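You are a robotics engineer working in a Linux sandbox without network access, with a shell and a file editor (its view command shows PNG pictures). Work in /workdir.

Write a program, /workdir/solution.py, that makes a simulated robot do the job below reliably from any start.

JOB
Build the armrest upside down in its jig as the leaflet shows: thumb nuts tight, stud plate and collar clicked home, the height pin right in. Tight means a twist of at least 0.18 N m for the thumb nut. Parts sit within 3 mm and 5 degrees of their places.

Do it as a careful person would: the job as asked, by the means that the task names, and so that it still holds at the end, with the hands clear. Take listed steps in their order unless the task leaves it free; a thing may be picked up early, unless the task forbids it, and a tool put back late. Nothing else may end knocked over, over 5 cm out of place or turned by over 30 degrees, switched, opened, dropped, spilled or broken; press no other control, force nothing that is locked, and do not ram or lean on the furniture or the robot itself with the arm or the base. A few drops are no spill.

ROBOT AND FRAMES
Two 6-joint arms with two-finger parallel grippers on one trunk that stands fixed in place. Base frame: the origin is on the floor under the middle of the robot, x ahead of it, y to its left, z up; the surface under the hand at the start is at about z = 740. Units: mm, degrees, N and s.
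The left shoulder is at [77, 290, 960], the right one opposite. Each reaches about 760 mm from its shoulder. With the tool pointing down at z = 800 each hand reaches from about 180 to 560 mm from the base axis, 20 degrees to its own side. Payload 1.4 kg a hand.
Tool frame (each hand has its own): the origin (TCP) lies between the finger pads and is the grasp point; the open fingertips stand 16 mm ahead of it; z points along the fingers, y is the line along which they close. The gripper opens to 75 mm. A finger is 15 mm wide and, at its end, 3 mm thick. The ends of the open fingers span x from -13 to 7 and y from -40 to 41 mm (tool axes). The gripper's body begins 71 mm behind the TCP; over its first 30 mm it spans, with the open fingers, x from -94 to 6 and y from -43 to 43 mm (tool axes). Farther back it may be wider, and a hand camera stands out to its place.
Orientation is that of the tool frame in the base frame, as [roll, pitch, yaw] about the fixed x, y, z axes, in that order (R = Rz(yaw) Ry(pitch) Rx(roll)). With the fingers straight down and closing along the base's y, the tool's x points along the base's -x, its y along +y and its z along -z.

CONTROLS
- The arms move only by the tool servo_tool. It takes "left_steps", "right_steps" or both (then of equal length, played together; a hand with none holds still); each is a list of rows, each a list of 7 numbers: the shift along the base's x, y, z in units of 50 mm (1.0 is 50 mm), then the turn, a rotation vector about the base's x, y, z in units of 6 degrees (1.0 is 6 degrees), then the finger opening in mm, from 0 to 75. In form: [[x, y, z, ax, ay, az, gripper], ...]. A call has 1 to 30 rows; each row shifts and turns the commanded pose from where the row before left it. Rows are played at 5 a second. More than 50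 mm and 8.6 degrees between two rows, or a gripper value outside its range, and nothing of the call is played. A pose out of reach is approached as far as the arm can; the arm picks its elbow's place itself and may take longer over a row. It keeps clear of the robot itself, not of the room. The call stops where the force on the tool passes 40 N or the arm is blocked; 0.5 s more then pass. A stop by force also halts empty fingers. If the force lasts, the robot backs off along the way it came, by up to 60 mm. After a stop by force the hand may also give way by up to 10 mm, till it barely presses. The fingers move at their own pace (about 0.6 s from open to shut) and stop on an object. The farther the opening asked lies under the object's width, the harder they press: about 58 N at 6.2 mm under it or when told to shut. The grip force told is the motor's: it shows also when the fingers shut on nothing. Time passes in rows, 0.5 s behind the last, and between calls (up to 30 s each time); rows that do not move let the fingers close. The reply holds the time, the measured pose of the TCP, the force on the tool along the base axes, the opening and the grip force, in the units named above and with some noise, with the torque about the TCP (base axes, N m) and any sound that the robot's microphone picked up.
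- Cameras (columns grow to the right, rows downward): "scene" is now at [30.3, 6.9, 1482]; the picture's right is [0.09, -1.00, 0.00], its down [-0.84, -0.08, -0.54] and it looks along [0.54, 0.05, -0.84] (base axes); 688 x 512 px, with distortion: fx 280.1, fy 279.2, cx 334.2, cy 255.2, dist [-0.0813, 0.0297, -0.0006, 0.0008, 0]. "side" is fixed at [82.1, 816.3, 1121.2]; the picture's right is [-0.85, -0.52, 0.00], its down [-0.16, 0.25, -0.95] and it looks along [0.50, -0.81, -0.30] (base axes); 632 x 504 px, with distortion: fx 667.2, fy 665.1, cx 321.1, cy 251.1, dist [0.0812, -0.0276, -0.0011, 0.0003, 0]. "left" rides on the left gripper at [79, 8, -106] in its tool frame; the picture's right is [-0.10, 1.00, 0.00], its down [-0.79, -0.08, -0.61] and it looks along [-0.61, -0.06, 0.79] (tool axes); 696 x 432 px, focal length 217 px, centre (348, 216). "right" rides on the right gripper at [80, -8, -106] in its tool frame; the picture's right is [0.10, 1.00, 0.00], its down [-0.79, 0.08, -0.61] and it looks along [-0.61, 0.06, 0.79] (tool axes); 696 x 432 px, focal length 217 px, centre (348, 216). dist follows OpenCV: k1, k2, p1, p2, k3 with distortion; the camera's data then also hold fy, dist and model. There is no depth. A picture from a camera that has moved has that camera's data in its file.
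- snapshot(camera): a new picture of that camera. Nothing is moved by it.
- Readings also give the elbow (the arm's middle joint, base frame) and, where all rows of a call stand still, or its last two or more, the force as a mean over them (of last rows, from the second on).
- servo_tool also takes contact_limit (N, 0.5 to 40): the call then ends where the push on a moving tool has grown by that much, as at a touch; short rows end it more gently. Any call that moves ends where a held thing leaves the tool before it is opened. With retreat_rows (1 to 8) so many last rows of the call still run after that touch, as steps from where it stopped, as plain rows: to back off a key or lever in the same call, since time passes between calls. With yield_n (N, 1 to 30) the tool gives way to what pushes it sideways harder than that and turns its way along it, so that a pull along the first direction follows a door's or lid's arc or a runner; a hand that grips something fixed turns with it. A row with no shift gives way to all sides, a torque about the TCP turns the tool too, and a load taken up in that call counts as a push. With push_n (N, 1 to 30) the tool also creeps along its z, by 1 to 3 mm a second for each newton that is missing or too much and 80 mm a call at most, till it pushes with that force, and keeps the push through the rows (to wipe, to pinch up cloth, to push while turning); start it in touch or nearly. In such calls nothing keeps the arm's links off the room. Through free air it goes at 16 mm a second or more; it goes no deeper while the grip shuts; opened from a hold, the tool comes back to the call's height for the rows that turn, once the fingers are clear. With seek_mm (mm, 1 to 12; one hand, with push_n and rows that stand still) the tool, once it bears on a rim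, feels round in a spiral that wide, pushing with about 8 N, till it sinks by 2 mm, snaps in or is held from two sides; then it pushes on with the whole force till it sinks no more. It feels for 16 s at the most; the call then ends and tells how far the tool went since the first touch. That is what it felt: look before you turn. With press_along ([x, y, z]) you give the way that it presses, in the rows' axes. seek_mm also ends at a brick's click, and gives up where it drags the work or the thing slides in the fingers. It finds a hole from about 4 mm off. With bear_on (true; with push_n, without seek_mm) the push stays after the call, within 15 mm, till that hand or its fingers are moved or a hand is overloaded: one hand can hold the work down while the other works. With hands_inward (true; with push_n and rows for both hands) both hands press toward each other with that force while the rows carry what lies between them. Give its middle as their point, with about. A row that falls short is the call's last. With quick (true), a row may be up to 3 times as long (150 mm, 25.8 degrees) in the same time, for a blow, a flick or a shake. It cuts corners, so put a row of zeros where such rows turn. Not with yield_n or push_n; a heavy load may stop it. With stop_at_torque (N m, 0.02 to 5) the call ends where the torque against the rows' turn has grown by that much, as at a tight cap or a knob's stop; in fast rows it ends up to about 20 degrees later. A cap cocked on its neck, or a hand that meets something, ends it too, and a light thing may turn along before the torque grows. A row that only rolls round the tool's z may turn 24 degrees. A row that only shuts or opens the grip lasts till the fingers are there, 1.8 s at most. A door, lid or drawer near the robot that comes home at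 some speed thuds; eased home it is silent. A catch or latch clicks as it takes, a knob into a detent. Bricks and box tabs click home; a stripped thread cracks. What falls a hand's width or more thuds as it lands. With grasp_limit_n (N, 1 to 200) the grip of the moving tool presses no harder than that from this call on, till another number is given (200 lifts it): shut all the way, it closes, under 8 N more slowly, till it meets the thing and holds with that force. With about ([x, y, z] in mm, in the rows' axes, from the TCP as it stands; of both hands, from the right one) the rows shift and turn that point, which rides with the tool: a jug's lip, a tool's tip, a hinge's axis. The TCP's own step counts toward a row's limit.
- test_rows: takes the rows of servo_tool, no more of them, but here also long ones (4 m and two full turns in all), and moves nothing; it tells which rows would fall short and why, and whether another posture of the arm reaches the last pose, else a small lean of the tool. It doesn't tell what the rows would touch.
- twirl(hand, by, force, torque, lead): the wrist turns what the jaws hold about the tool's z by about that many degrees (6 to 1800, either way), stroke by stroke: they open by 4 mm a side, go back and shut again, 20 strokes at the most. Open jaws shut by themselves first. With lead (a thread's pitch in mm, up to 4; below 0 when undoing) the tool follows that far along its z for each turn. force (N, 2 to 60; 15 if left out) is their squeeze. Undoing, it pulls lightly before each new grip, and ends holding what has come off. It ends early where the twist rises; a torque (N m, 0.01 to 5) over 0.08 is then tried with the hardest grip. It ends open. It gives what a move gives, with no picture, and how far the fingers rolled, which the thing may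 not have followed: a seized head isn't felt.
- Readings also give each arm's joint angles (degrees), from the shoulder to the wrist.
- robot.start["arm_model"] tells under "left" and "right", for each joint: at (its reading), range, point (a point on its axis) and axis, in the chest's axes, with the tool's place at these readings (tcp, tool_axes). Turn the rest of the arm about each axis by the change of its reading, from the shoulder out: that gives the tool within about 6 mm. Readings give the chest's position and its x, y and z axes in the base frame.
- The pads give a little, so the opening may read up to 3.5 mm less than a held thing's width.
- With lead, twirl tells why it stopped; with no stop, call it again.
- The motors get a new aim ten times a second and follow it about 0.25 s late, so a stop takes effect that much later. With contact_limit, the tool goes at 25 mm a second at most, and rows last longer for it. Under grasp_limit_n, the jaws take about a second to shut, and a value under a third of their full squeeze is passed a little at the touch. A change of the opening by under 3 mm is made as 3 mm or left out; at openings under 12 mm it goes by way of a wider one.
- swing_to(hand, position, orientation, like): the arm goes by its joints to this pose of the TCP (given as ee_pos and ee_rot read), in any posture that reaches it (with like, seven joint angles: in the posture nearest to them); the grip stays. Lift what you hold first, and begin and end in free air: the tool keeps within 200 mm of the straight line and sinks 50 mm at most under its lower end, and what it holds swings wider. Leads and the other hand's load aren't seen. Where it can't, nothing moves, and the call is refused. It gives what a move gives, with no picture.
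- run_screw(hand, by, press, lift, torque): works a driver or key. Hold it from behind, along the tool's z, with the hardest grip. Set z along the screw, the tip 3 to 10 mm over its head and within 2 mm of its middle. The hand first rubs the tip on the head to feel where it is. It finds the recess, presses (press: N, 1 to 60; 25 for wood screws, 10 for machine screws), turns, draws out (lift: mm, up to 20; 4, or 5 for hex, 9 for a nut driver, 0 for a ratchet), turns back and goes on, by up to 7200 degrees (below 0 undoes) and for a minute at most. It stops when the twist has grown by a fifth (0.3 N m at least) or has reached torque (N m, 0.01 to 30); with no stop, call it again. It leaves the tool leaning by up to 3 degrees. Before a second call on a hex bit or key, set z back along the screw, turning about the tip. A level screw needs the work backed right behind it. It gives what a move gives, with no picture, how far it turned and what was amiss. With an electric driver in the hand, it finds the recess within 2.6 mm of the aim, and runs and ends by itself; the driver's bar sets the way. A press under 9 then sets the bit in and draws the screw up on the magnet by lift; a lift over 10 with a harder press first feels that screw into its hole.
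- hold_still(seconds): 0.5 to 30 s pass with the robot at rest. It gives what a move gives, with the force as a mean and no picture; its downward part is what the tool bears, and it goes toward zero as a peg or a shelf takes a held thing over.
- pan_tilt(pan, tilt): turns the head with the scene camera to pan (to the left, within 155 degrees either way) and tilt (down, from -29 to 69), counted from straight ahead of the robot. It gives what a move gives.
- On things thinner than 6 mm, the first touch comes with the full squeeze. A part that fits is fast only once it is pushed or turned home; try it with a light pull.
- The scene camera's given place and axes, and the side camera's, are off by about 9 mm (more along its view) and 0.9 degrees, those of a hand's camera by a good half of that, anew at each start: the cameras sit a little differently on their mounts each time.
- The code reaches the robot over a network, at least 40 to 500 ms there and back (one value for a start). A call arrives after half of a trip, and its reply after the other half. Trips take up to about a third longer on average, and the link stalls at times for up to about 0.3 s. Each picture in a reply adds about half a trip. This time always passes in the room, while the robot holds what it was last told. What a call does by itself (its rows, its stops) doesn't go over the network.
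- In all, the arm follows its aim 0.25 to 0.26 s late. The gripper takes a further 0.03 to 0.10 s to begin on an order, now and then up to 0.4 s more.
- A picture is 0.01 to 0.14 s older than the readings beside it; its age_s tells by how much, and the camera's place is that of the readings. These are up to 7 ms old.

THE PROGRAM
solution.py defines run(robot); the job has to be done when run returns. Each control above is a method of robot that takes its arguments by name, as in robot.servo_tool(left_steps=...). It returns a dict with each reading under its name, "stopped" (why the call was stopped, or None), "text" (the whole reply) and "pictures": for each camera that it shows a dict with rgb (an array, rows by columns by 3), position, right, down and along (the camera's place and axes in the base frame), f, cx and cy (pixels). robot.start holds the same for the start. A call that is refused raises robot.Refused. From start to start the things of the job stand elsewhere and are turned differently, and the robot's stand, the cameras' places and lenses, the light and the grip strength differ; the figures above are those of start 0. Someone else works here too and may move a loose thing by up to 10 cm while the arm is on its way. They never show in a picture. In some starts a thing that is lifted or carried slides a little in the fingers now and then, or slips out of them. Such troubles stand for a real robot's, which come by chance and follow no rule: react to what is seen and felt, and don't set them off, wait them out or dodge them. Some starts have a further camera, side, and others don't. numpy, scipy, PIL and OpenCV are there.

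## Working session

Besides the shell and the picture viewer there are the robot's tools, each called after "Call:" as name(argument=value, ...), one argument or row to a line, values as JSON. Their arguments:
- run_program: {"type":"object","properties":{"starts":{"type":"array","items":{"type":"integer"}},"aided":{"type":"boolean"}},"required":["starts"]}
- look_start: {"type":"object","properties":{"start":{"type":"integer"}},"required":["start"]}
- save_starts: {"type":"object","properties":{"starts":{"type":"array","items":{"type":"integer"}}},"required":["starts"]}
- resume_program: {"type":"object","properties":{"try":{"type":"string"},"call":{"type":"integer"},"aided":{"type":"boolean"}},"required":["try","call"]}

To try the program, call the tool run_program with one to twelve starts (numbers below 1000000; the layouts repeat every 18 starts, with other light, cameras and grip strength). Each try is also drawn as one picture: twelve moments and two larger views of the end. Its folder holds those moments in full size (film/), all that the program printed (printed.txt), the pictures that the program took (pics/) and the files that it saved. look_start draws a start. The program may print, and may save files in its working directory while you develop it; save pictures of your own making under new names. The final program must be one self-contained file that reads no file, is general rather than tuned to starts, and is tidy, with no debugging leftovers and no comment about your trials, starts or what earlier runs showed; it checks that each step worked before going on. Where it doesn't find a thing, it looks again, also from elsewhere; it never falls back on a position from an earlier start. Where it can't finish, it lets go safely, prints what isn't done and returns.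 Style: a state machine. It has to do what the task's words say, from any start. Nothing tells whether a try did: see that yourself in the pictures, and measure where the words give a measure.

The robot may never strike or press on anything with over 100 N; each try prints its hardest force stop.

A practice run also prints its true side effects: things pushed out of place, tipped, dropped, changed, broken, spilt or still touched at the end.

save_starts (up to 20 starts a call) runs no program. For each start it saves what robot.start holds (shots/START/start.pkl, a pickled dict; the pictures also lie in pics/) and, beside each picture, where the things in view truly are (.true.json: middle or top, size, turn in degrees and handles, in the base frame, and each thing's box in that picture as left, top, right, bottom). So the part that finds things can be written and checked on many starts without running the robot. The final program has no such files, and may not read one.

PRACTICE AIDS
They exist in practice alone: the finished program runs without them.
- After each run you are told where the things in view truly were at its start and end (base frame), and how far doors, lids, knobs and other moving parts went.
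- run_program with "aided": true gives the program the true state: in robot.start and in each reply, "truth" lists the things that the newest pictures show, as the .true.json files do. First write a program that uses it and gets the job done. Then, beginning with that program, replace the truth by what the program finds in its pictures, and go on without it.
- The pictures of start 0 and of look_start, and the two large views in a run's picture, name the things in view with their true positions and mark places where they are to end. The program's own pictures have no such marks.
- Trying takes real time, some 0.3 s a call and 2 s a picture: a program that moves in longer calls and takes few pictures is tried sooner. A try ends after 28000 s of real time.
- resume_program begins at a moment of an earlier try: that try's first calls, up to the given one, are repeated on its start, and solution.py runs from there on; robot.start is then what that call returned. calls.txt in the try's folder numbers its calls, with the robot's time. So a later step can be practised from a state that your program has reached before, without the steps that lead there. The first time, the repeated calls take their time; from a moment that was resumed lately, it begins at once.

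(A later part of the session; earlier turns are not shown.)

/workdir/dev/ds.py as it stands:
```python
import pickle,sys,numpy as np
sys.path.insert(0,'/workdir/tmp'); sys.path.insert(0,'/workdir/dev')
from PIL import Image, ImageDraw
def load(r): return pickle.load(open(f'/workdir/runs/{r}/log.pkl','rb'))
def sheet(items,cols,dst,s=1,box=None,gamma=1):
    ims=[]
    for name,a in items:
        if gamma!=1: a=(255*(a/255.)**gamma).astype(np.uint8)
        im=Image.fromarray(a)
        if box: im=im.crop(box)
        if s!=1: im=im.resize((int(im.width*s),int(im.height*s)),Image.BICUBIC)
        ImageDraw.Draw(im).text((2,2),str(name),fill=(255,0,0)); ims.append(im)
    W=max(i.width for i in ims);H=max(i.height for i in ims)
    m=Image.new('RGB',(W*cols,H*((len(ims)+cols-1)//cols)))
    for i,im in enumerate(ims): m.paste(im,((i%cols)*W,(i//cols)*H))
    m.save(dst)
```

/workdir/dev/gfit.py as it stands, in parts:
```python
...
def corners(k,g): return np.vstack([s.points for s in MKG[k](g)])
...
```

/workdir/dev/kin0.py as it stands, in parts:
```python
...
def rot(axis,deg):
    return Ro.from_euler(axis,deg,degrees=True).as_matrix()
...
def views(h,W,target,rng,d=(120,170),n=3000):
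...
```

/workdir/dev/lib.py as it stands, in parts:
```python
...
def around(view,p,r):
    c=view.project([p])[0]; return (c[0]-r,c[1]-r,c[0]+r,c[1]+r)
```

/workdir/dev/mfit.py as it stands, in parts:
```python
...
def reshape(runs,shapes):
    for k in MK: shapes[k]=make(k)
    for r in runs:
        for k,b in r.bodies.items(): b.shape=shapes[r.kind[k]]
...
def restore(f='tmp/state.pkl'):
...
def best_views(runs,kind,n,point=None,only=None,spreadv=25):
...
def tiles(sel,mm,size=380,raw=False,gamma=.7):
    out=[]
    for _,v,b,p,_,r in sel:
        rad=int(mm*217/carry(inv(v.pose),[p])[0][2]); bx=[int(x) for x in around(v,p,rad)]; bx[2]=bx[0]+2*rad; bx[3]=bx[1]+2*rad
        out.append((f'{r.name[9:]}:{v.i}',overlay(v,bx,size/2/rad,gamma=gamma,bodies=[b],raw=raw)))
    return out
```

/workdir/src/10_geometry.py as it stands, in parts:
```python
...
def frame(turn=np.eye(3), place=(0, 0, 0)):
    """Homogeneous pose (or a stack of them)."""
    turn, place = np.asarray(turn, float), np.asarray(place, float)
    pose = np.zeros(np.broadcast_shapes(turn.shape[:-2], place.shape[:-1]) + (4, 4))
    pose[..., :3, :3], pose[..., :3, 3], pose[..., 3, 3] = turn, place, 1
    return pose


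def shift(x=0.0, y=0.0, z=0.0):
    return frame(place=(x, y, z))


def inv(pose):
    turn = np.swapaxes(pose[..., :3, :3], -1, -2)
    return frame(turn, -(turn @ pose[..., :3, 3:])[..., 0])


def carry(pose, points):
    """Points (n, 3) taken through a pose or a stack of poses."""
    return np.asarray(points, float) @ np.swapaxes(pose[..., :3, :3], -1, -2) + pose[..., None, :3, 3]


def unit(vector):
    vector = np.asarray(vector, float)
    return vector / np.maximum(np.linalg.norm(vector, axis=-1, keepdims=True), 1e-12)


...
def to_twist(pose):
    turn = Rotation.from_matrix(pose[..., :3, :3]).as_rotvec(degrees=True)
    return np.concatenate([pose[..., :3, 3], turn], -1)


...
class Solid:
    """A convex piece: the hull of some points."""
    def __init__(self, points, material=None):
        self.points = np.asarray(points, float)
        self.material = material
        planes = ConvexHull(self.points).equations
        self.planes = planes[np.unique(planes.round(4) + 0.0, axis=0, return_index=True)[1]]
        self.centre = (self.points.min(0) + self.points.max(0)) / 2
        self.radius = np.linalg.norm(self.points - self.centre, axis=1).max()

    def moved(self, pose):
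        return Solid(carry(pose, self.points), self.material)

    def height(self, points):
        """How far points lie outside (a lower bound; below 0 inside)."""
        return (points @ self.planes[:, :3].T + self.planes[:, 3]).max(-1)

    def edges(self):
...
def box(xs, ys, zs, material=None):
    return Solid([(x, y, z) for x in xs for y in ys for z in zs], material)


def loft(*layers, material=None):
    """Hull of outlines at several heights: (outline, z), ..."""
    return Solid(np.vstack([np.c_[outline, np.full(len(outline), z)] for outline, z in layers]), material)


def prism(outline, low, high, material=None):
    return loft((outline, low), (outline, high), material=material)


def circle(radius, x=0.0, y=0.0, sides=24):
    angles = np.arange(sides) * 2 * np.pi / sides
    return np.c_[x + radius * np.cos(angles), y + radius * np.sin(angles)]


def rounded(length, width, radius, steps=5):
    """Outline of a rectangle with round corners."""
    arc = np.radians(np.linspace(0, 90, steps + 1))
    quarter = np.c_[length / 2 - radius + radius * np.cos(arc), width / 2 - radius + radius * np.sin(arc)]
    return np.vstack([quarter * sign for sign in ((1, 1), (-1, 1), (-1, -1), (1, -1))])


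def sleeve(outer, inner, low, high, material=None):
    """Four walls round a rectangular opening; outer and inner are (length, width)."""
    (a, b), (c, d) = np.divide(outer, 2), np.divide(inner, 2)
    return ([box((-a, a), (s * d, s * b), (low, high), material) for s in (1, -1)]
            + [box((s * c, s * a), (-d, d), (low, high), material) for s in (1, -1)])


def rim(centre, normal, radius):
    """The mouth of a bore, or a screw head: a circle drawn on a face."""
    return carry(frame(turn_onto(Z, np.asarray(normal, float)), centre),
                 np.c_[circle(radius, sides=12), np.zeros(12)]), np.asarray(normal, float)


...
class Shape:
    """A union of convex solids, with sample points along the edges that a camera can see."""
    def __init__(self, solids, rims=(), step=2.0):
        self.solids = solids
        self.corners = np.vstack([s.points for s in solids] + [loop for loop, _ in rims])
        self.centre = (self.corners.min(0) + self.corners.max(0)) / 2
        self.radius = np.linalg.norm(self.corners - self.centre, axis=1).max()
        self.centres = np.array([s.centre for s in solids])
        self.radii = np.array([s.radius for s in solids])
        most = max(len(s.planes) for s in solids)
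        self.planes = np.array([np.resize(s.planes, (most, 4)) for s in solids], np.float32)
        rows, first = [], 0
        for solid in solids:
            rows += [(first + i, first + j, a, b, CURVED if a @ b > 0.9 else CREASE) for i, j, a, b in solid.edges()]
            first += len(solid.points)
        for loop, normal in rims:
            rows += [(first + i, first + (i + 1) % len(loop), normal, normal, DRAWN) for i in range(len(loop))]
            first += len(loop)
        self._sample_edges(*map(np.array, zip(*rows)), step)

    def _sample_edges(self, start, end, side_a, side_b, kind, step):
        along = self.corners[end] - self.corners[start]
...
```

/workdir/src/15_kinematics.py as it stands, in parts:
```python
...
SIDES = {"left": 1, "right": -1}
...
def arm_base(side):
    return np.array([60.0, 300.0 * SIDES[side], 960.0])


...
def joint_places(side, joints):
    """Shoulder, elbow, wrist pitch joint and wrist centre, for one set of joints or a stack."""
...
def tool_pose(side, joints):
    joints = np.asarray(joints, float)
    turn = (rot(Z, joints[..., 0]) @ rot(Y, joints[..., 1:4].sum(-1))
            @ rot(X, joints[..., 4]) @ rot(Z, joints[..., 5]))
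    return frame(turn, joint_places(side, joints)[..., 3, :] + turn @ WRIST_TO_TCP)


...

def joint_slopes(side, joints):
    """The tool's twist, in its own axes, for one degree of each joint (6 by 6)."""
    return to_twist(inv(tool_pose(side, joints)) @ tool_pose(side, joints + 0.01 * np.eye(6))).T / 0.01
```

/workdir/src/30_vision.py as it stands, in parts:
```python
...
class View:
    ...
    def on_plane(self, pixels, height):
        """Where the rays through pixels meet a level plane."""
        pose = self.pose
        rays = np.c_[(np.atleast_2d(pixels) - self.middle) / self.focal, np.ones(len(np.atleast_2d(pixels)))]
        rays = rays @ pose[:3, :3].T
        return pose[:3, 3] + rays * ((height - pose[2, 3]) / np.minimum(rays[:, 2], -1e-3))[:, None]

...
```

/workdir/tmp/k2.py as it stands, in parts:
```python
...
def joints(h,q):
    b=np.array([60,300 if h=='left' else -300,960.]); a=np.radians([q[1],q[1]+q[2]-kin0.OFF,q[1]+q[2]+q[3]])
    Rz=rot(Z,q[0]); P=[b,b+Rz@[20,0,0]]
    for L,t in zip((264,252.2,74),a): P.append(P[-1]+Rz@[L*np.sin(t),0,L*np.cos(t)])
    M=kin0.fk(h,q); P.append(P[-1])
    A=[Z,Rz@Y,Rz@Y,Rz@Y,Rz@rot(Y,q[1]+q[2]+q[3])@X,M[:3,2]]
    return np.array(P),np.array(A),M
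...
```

```bash
cd /workdir
python - <<'E'
import json,glob,sys
sys.path.insert(0,'dev')
from lib import *
for r in ('006_start0','006_start2','006_start15','007_start4'):
    print([t for t in load(r)[-1]['truth'] if t['name']=='leaflet'])
print([t for f in glob.glob('shots/17/pics/*.true.json') for t in json.load(open(f))['things'] if t['name']=='leaflet'][:1])
from mfit import *
runs,shapes=restore()
out=tiles(best_views(runs,'height pin',4,spreadv=30),42,raw=True)+tiles(best_views(runs,'glide strip',4,spreadv=30),95,raw=True)
sheet(out,4,'tmp/a.png')
sheet([(r.name,r.views[0].rgb) for r in runs[:2]],2,'tmp/b.png',s=1.3,gamma=.7)
E
```

```text
[]
[]
[]
[{'name': 'leaflet', 'centre': [795.0, -73.0, 873.0], 'size': [420.0, 193.0, 265.0], 'yaw': -85.0, 'tilt': 0, 'foot_top_z': [740.0, 1005.0]}]
[{'name': 'leaflet', 'centre': [607.0, -491.0, 873.0], 'size': [420.0, 193.0, 265.0], 'yaw': -133.0, 'tilt': 0, 'foot_top_z': [740.0, 1005.0], 'box': [66, 134, 285, 335]}]
```

View /workdir/tmp/a.png

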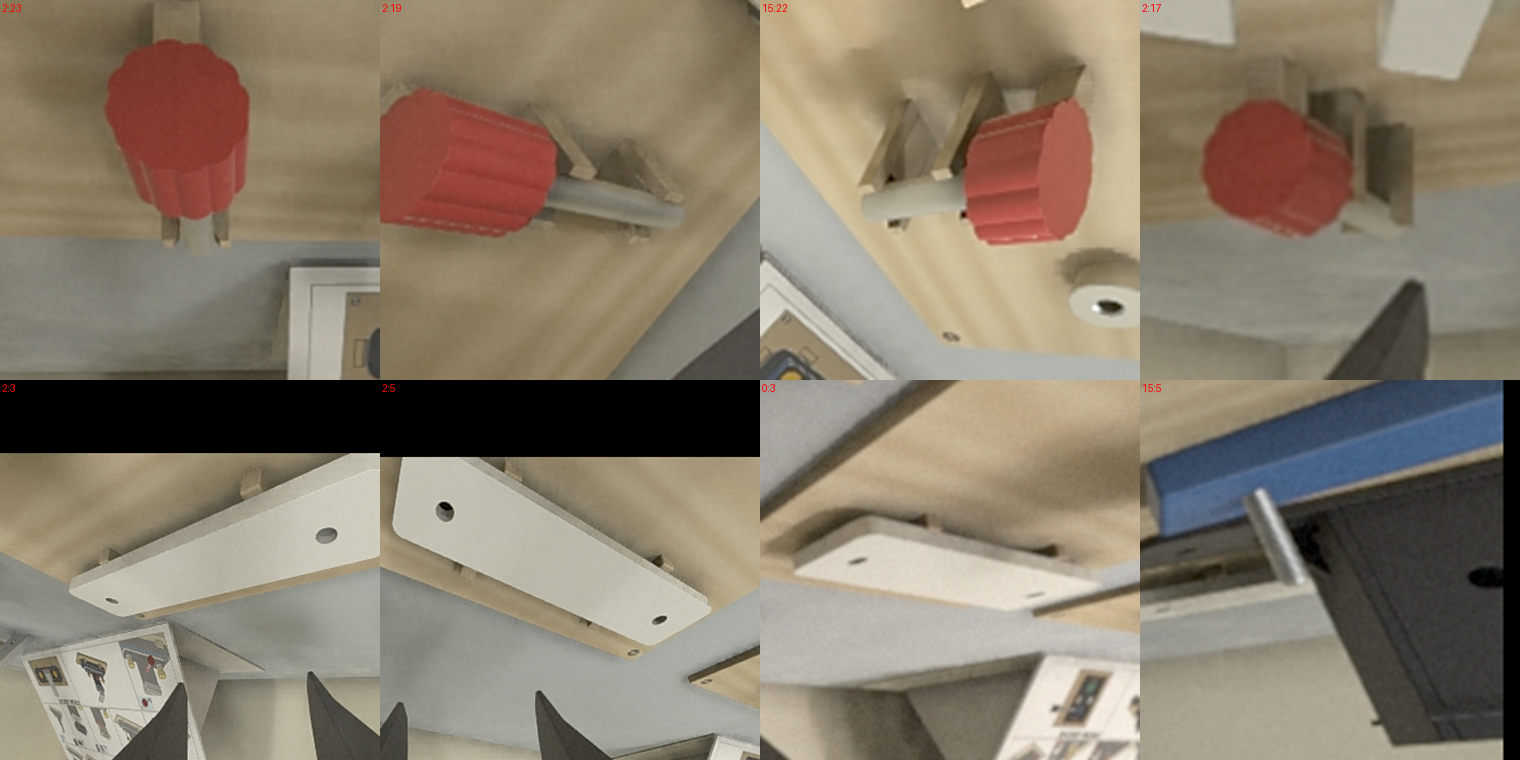

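View /workdir/tmp/b.png

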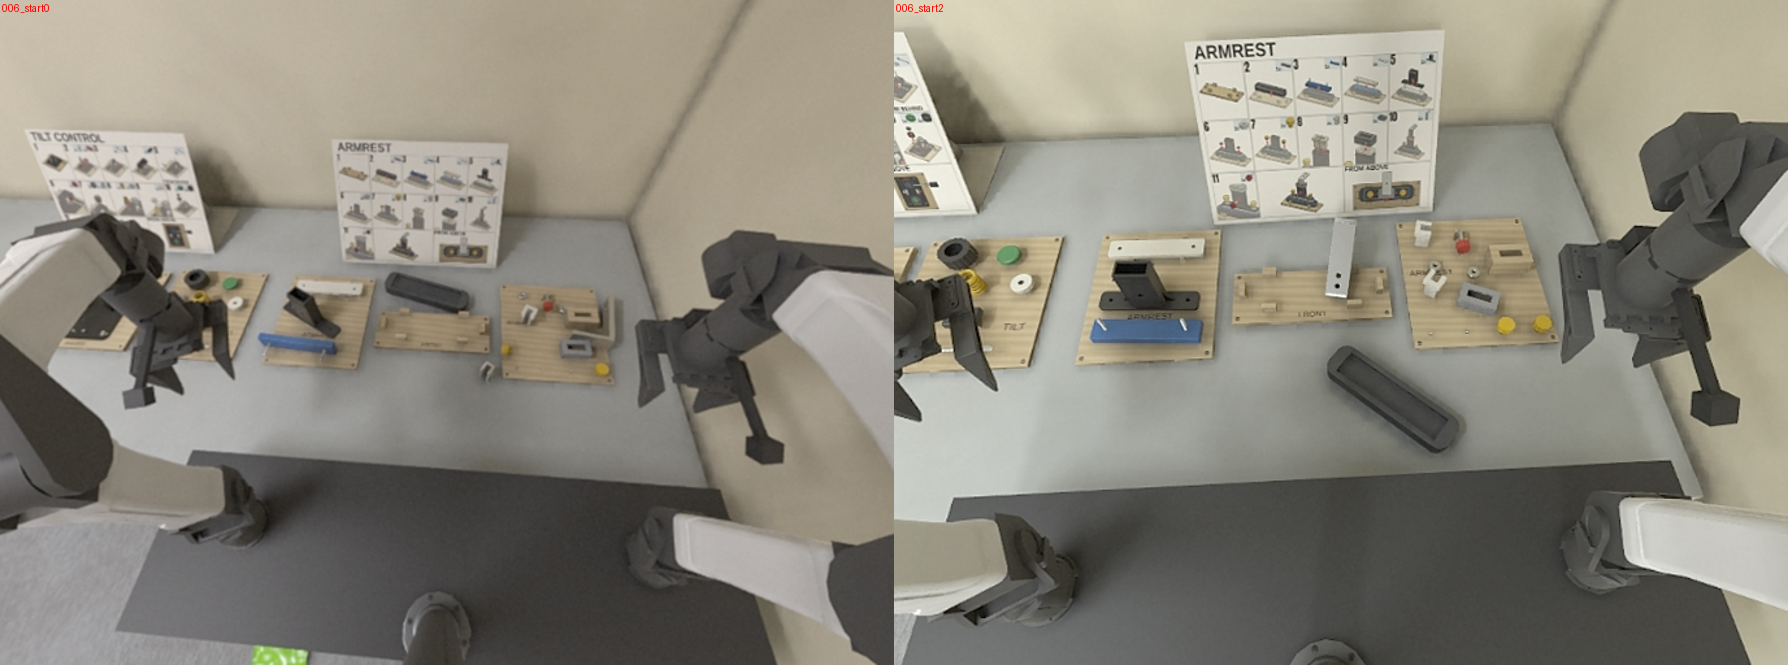

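```bash
cd /workdir; python - <<'E'
import sys
sys.path.insert(0,'dev')
from mfit import *
runs,shapes=restore()
r=runs[0]; v=r.views[0]
print('shelf0',v.on_plane(np.array([(193,451),(722,490),(116,630)])/1.3,893))
r=runs[1]; v=r.views[0]
print('shelf2',v.on_plane(np.array([(955-894,498),(1671-894,461)])/1.3,893))
c=inv(frame(rot(Z,2),(776,-28,740)))
print('leaf foot',carry(c,v.on_plane(np.array([(1213-894,224),(1433-894,211)])/1.3,742)),'top',carry(c,v.on_plane(np.array([(1184-894,41),(1444-894,30)])/1.3,1005)))
print('wall2',carry(inv(r.bench.pose),v.on_plane(np.array([(1552-894,123),(1700-894,495),(1500-894,125)])/1.3,740)))
r=runs[0]; v=r.views[0]
print('wall0',carry(inv(r.bench.pose),v.on_plane(np.array([(629,220),(715,487),(550,218)])/1.3,740)))
r=runs[1]
sel=best_views(runs,'glide strip',2,spreadv=30)
for (_,v,b,p,_,r),pts in zip(sel,[[(252,470),(110,548)],[(513-380,466),(660-380,556),(462-380,570),(586-380,623)]]):
    rad=int(95*217/carry(inv(v.pose),[p])[0][2]); bx=np.array([int(x) for x in around(v,p,rad)][:2])
    print('supports',carry(inv(r.bench.pose),v.on_plane((np.array(pts)-[0,380])*2*rad/380+bx,750)))
sel=best_views(runs,'height pin',4,spreadv=30)
_,v,b,p,_,r=sel[2]; rad=int(42*217/carry(inv(v.pose),[p])[0][2]); bx=np.array([int(x) for x in around(v,p,rad)][:2])
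f=lambda pts,z:carry(inv(r.bench.pose),v.on_plane((np.array(pts)-[760,0])*2*rad/380+bx,z))
print('fork feet',f([(908,100),(988,72),(1082,66),(1040,72)],748),'fork tops',f([(868,188),(942,170),(898,226)],771)); print(inv(r.bench.pose)@b.pose)
E
```

```text
shelf0 [[ 152.9   405.33  893.  ]
 [ 153.43 -410.19  893.  ]
 [ -71.26  406.01  893.  ]]
shelf2 [[ 154.35  404.61  893.  ]
 [ 152.73 -407.64  893.  ]]
leaf foot [[ -90.6   213.      2.  ]
 [ -94.76 -213.41    2.  ]] top [[  59.04  209.57  265.  ]
 [  53.02 -210.52  265.  ]]
wall2 [[ 427.26 -548.62   -0.03]
 [-370.81 -538.27   -0.03]
 [ 426.65 -432.11   -0.02]]
wall0 [[ 432.3  -556.13   -0.01]
 [-316.81 -556.27   -0.01]
 [ 427.96 -322.63   -0.01]]
supports [[ 79.33 321.37  10.02]
 [ 80.16 235.61  10.01]]
supports [[ 80.55 230.13  10.01]
 [ 80.8  316.69  10.02]
 [130.89 228.91  10.01]
 [132.09 320.07  10.02]]
fork feet [[ 102.79 -282.64    7.99]
 [  82.42 -282.95    7.99]
 [  65.17 -278.02    7.99]
 [  72.7  -279.43    7.99]] fork tops [[ 104.9  -280.09   30.99]
 [  84.43 -280.95   30.99]
 [ 104.04 -266.54   30.99]]
[[   0.     -0.     -1.    109.78]
 [  -1.     -0.     -0.   -274.45]
 [  -0.      1.     -0.     30.25]
 [   0.      0.      0.      1.  ]]
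```

```bash
cd /workdir; df -h . | tail -1; du -sh runs; mkdir -p old; cp src/*.py old/; python - <<'E'
s=open('src/10_geometry.py').read()
s=s.replace('''        self.centre = (self.points.min(0) + self.points.max(0)) / 2
        self.radius = np.linalg.norm(self.points - self.centre, axis=1).max()

    def moved''','''        self.centre = (self.points.min(0) + self.points.max(0)) / 2
        self.half = self.points.max(0) - self.centre
        self.radius = np.linalg.norm(self.points - self.centre, axis=1).max()

    def moved''')
s=s.replace('''def rim(centre''','''def round_sleeve(outline, inner, low, high, material=None):
    """The same inside a rounded outline."""
    (a, b), side = np.divide(inner, 2), outline[:, 1].max()
    end = np.vstack([outline[outline[:, 0] > 0], [(a, side), (a, -side)]])
    return ([box((-a, a), (s * b, s * side), (low, high), material) for s in (1, -1)]
            + [prism(s * end, low, high, material) for s in (1, -1)])


def thinned(points, cell):
    """Numbers of the points that remain when one is kept in each cell of a grid."""
    return np.sort(np.unique(np.floor(points / cell + 0.37).astype(int), axis=0, return_index=True)[1])


def rim(centre''')
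s=s.replace('''        self.radius = np.linalg.norm(self.corners - self.centre, axis=1).max()
        self.centres''','''        self.half = self.corners.max(0) - self.centre
        self.radius = np.linalg.norm(self.corners - self.centre, axis=1).max()
        self.centres''')
s=s.replace('''        self._sample_edges(*map(np.array, zip(*rows)), step)
''','''        self._sample_edges(*map(np.array, zip(*rows)), step)
        self.cloud = self.points[thinned(self.points, 1.5 * step)]
''')
s=s.replace('''    def height(self, points):
        """How far points lie outside the shape (a lower bound; below 0 inside)."""
        return np.min([s.height(points) for s in self.solids], 0)
''','''    def height(self, points, limit=20.0):
        """How far points lie outside the shape, up to a limit (a lower bound; below 0 inside)."""
        flat = points.reshape(-1, 3)
        height = np.full(len(flat), float(limit))
        near = np.flatnonzero(np.all(np.abs(flat - self.centre) < self.half + limit, 1))
        flat = flat[near].T.copy()
        for solid in self.solids if len(near) else ():
            outside = np.maximum(np.abs(flat - solid.centre[:, None]) - solid.half[:, None], 0)
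            outside = np.sqrt(np.sum(outside ** 2, 0))
            close = np.flatnonzero(outside < limit)
            if len(close):
                above = (solid.planes[:, :3] @ flat[:, close] + solid.planes[:, 3:]).max(0)
                above = np.where(outside[close] > 0, np.maximum(above, outside[close]), above)
                height[near[close]] = np.minimum(height[near[close]], above)
        return height.reshape(points.shape[:-1])
''')
open('src/10_geometry.py','w').write(s)
s=open('src/15_kinematics.py').read()
i=s.index('def joint_slopes')
s=s[:i]+'''def twist_of_turns(pose, points, axes):
    """The tool's twist, in its own axes, for one degree about each of some axes (6 by n)."""
    back = np.swapaxes(pose[..., :3, :3], -1, -2)
    moved = np.radians(np.cross(axes, pose[..., None, :3, 3] - points))
    return np.concatenate([back @ np.swapaxes(moved, -1, -2), back @ np.swapaxes(axes, -1, -2)], -2)


def joint_slopes(side, joints):
    """The tool's twist for one degree of each joint."""
    pose, places = tool_pose(side, joints), joint_places(side, joints)
    swing = rot(Z, joints[..., 0])
    yaw = swing @ rot(Y, joints[..., 1:4].sum(-1))
    axes = np.stack([swing[..., 2]] + 3 * [swing[..., 1]] + [yaw[..., 0], pose[..., :3, 2]], -2)
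    points = np.insert(places[..., [0, 1, 2, 3, 3], :], 0, arm_base(side), -2)
    return twist_of_turns(pose, points, axes)


def link_balls(side, joints):
    """Centres and radii of balls that cover the arm from the shoulder to the wrist."""
    shoulder, elbow, pitch, centre = np.moveaxis(joint_places(side, joints), -2, 0)
    back = -(rot(Z, joints[..., 0]) @ rot(Y, joints[..., 1:4].sum(-1)))[..., 0]
    centres = ([shoulder + share * (elbow - shoulder) for share in (0, 0.25, 0.5, 0.75, 1)]
               + [elbow + share * (pitch - elbow) for share in (0.2, 0.4, 0.6, 0.8, 1)]
               + [(pitch + centre) / 2 + 20 * back, centre, centre + 50 * back])
    return np.stack(centres, -2), np.array([55, 45, 45, 45, 50, 70, 60, 50, 45, 45, 48, 42, 40.0])
'''
open('src/15_kinematics.py','w').write(s)
E
cat > src/20_models.py <<'E'
# ---------------------------------------------------------------- the bench
# The bench frame has its origin on the table under the middle of the jig's nest, x to the back, z up.

TABLE_HEIGHT = 740.0
BOARD = 8.0
BOARDS = [((-59.6, 45.2), (-135, 135)), ((-120, 150), (165, 385)), ((-120, 150), (-405, -165))]
STUD = 66.0


def nest_block(inner, half):
    outline = ((inner, BOARD), (inner, 22.6), (inner + 2.9, 28), (inner + 12, 28), (inner + 12, BOARD))
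    return np.array([(u, v, z) for v in (-half, half) for u, z in outline])


def bench_shape():
    solids = [box(xs, ys, (0, BOARD), "wood") for xs, ys in BOARDS]
    screws = [rim((x, y, BOARD + 0.2), Z, 4.1) for xs, ys in BOARDS
              for x in np.add(xs, (8.8, -8.8)) for y in np.add(ys, (8.8, -8.8))]
    for sign in (1, -1):
        solids += [Solid(nest_block(29.8, 12) * [sign, 1, 1] + [0, y, 0], "wood") for y in (72, -72)]
        solids.append(Solid(nest_block(110.7, 14)[:, [1, 0, 2]] * [1, sign, 1], "wood"))
    solids += [wall.moved(shift(40.2, -350)) for wall in sleeve((40, 70), (13.1, 39.2), BOARD, 42, "wood")]
    solids += [prism(circle(2.7, -95, y, 16), BOARD, 12.8, "metal") for y in (-375, -315, -255, -195)]
    return Shape(solids, screws)


def rests_shape():
    """The bars under the glide strip and the forks under the pin."""
    solids = [box((79, 123), (y - 3, y + 3), (BOARD, 16), "wood") for y in (230, 320)]
    solids += [box((x - 2, x + 2), (-283, -267), (BOARD, 26), "wood") for x in (84, 104)]
    solids += [box((x - 2, x + 2), (y - 1.8, y + 1.8), (26, 32), "wood") for x in (84, 104) for y in (-281.2, -268.8)]
    return Shape(solids + [box((64, 74), (-279, -271), (BOARD, 18), "wood")])


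BENCH, RESTS = bench_shape(), rests_shape()
LEAFLET = Shape([Solid([(x, y, z) for y in (-210, 210) for x, z in ((0, 0), (153, 265), (193, 0))], "paper")], step=6)
ROOM = Shape([box((-2000, 2000), (-2000, 2000), (-200, 0)),
              box((-2000, 2000), (-2000, -535), (0, 2000)),
              box((410, 2000), (-2000, 2000), (0, 2000)),
              box((-140, 410), (445, 2000), (0, 110)),
              box((150, 410), (445, 2000), (0, 280))], step=2000)
STAND = Shape([box((-75, 157), (-410, 410), (868, 895)), prism(circle(55), 895, 1560)]
              + [prism(circle(55, 60, y), 895, 960) for y in (300, -300)], step=8)

# ---------------------------------------------------------------- the gripper

TIP = 16.0
# z, straight edge, back edge, inner face, outer face and outer face at the back edge of the finger on +y
FINGER_PROFILE = [(13.6, 6.2, -5.5, -0.3, 2.2, 2.9), (8.6, 5.9, -10.4, -0.2, 3.8, 3.6), (-4.4, 5.9, -22.0, 0.1, 5.4, 5.4),
                  (-22.4, 6.0, -37.9, 1.2, 11.3, 10.4), (-38.4, 6.0, -52.7, 2.3, 18.4, 18.4),
                  (-46.4, 6.1, -65.4, 2.8, 21.5, 20.8), (-52.4, 6.0, -92.1, 3.9, 24.4, 11.0),
                  (-60.4, 8.0, -91.7, 4.0, 23.0, 16.8)]


def finger_shape(sign, profile):
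    cuts = [[(front, sign * inner, z), (front, sign * outer, z), (back, sign * outer_back, z), (back, sign * inner, z)]
            for z, front, back, inner, outer, outer_back in profile]
    return Shape([Solid(a + b) for a, b in zip(cuts, cuts[1:])])


FINGERS = {sign: finger_shape(sign, FINGER_PROFILE) for sign in (1, -1)}
FINGER_ROOM = finger_shape(1, [(TIP, 7, -6, 0, 3, 3), (8.6, 7, -11, 0, 4, 4), (-4.4, 7, -22.5, 0, 6, 6), FINGER_PROFILE[3],
                               (-46.4, 7, -64, 2.8, 22, 22), (-53, 7, -94, 4, 25, 14), (-69, 10, -94, 4, 25, 20)])
PALM = [box((-96, 12), (-45, 45), (-91, -59)), box((-96, -68), (-18, 18), (-116, -91)),
        prism(circle(31, -44, sides=12), -200, -91)]
PALM_SHAPE = Shape(PALM, step=8)
BODY_ROOM = {side: Shape(PALM + [Solid([(x, y + sign * dy, z + dz) for x, dy, dz in ((-16, 0, 0), (80, 8, 10))
                                        for y in (-7, 7) for z in (-131, -117)]),
                                 box((68, 109), (sign * 8 - 16, sign * 8 + 16), (-134, -93))], step=5)
             for side, sign in SIDES.items()}


def hand_points(side, gap):
    finger = FINGER_ROOM.cloud + [0, gap / 2, 0]
    finger = np.vstack([finger[finger[:, 2] > -10], finger[finger[:, 2] <= -10][::3]])
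    return np.vstack([finger, finger * [1, -1, 1], BODY_ROOM[side].cloud[::2], FINGER_ROOM.corners[:4] + [0, gap / 2, 0],
                      (FINGER_ROOM.corners[:4] + [0, gap / 2, 0]) * [1, -1, 1], BODY_ROOM[side].corners])


def hand_height(side, gap, points, limit):
    """How far points (tool frame) lie from the gripper."""
    folded = np.stack([points[..., 0], np.abs(points[..., 1]) - gap / 2, points[..., 2]], -1)
    return np.minimum(FINGER_ROOM.height(folded, limit), BODY_ROOM[side].height(points, limit))


# ---------------------------------------------------------------- the parts
# Each part's frame has z up as it sits in the armrest, with the origin at its foot.

def pad_shape():
    outline = rounded(220, 58, 18)
    return Shape([prism(outline, 0, 20, "black")] + round_sleeve(outline, (180, 39.4), 20, 26, "black"))


def plate_shape():
    studs = [loft((circle(2.8, x, 0, 16), 14), (circle(2.8, x, 0, 16), 47), (circle(1.8, x, 0, 16), 48), material="metal")
             for x in (STUD, -STUD)]
    return Shape([prism(rounded(178, 38, 0.8, 1), 0, 14.1, "blue")] + studs)


def strip_shape():
    holes = [rim((x, 0, z), Z * sign, 3.7) for x in (STUD, -STUD) for z, sign in ((0, -1), (8, 1))]
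    return Shape([prism(rounded(170, 36, 5.2), 0, 8, "white")], holes)


def column_shape():
    solids = [prism(rounded(170, 36, 8.6), 0, 6, "black")] + sleeve((55.4, 29.3), (48.2, 22.1), 6, 96, "black")
    solids += [Solid([(sign * x, y, z) for y in (-2.1, 2.1) for x, z in ((27.7, 6), (44, 6), (27.7, 30))], "black")
               for sign in (1, -1)]
    holes = [rim((x, 0, 6), Z, 3.4) for x in (STUD, -STUD)] + [rim((0, sign * 14.65, 42.2), Y * sign, 4.0) for sign in (1, -1)]
    return Shape(solids, holes)


def spacer_shape():
    return Shape([prism(circle(11), 0, 8, "metal")], [rim((0, 0, z), Z * sign, 3.3) for z, sign in ((0, -1), (8, 1))])


def nut_shape():
    return Shape([prism(circle(6.9), 0, 11.9, "yellow"), prism(circle(13.1), 11.9, 24, "yellow")], [rim((0, 0, 0), -Z, 3.3)])


def liner_shape():
    solids = []
    for length, side, heights in ((23.1, 10.5, (0, 30.6)), (28, 15, (30.6, 40))):
        solids += [box((19.4, length), (-side, side), heights, "white")]
        solids += [box((0, 19.4), (sign * 6.55, sign * side), heights, "white") for sign in (1, -1)]
    return Shape(solids)


def collar_shape():
    outline = rounded(64, 38, 2.6, 2)
    return Shape(round_sleeve(outline, (41.5, 15.4), 18.3, 22, "grey") + round_sleeve(outline, (56.8, 30.8), 0, 18.3, "grey"))


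def bracket_shape():
    def oblong(a, b):
        return np.array([(x, y) for x in (-a, a) for y in (-b, b)])
    solids = [loft((oblong(17.6, 4.5), 0), (oblong(19, 5.9), 4.4), (oblong(19, 5.9), 126.9), material="metal"),
              prism(rounded(38, 91, 3.7, 3) + [0, 39.6], 126.9, 135, "metal")]
    holes = [rim((0, sign * 5.9, z), Y * sign, 4.6) for sign in (1, -1) for z in (18, 36)]
    holes += [rim((0, y, z), Z * sign, 3.3) for y in (40, 68) for z, sign in ((135, 1), (126.9, -1))]
    return Shape(solids, holes)


def pin_shape():
    shaft = loft((circle(2.6, sides=16), 0), (circle(4, sides=16), 2), (circle(4, sides=16), 34), material="metal")
    return Shape([prism(circle(11.8), 34, 48, "red"), shaft])


def grid(xs, ys, zs):
    return np.array([(x, y, z) for x in np.ravel(xs) for y in np.ravel(ys) for z in np.ravel(zs)], float)


class Kind:
    """A sort of part: its shape, where it can be pinched, and how it can lie on a table."""

    def __init__(self, name, shape, turns, weight, balance, pinches, rests):
        self.name, self.shape = name, shape
        self.round = turns > 2
        self.symmetries = frame(rot(Z, np.arange(turns) * 360 / turns))
        self.weight, self.balance = weight, np.array(balance, float)
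        self.pinches = pinches  # closing axis, width and the points that may lie just inside the fingertips
        self.rests = [unit(down) for down in rests]


PAD = Kind("arm pad", pad_shape(), 2, 2.0, (0, 0, 12),
           [(Y, 58, grid(np.arange(-80, 81, 16), 0, (9, 12, 16)))], [-Z, Z, Y])
PLATE = Kind("stud plate", plate_shape(), 2, 1.2, (0, 0, 9),
             [(Y, 38, grid(np.arange(-45, 46, 15), 0, (8, 12, 13.5, 15, 16.5))),
              (Z, 14.1, grid((-30, -15, 0, 15, 30), (-12, -4, 4, 12), 7.05))], [-Z, Y, (0, 0.74, 0.67)])
STRIP = Kind("glide strip", strip_shape(), 2, 0.5, (0, 0, 4),
             [(Y, 36, grid(np.arange(-48, 49, 12), 0, (4, 6, 7.5, 9, 10.5)))], [-Z, Y])
COLUMN = Kind("arm column", column_shape(), 2, 1.3, (0, 0, 32),
              [(Y, 29.3, grid((-12, 0, 12), 0, (45, 60, 75))), (X, 55.4, grid(0, 0, (45, 60, 75)))], [-Z, Y])
SPACER = Kind("spacer", spacer_shape(), 24, 0.1, (0, 0, 4),
              [(Y, 22, grid(0, 0, (4, 6, 7, 8, 9, 10)))], [-Z, Y])
NUT = Kind("thumb nut", nut_shape(), 24, 0.1, (0, 0, 15),
           [(Y, 26, grid(0, 0, (15, 18, 21)))], [-Z, Z, (0, 0.89, -0.46), Y])
LINER = Kind("slide liner", liner_shape(), 1, 0.2, (13.5, 0, 25),
             [(Y, 30, grid((9, 14, 19, 23), 0, (33, 35.5, 38))), (Y, 21, grid((9, 15), 0, (8, 16))),
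              (X, 28, grid(14, (-8, 0, 8), (33, 35.5, 38)))], [-Z, Z, -X, X, Y, -Y])
COLLAR = Kind("column collar", collar_shape(), 2, 0.3, (0, 0, 13),
              [(Y, 38, grid((-14, 0, 14), 0, (9, 12, 15))), (X, 64, grid(0, (-6, 0, 6), (9, 12, 15))),
               (Z, 22, grid((-14, 0, 14), (-12, 12), 11))], [-Z, Z, Y, X])
BRACKET = Kind("seat bracket", bracket_shape(), 1, 3.0, (0, 13, 85),
               [(X, 38, np.vstack([grid(0, (-3, 0, 3), (70, 85, 100, 112, 120, 128)), grid(0, (8, 18, 30), (128, 131, 134))])),
                (Y, 11.8, grid((-10, 0, 10), 0, (60, 75, 90))), (Z, 8.1, grid((-10, 0, 10), (30, 42, 54), 130.95))],
               [X, -X, (0, 0.85, -0.52), -Y, Z])
PIN = Kind("height pin", pin_shape(), 24, 0.2, (0, 0, 34),
           [(Y, 23.4, grid(0, 0, (39, 41.5, 44)))], [(0, 0.97, -0.23), Y, Z])
KINDS = [PAD, PLATE, STRIP, COLUMN, SPACER, SPACER, NUT, NUT, LINER, LINER, COLLAR, BRACKET, PIN]
E
python - <<'E'
import time,sys; t=time.time()
sys.path.insert(0,'dev')
from lib import *
print(time.time()-t, len(hand_points('left',50)), len(BENCH.points), len(BENCH.cloud), [len(k.shape.cloud) for k in KINDS], len(STAND.cloud), len(ROOM.cloud))
q=np.array([10,30,80,40,20,50.]); print(np.abs(joint_slopes('left',q)-to_twist(inv(tool_pose('left', q)) @ tool_pose('left', q + 0.01 * np.eye(6))).T / 0.01).max(), joint_slopes('left',np.array([q,q])).shape)
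E
```

```text
/dev/vda        252G  2.0G   80G   3% /
436M	runs
0.5165061950683594 611 4412 2765 [848, 504, 334, 858, 106, 106, 209, 209, 238, 238, 400, 480, 247] 2101 15
0.0005647243408652969 (2, 6, 6)
```

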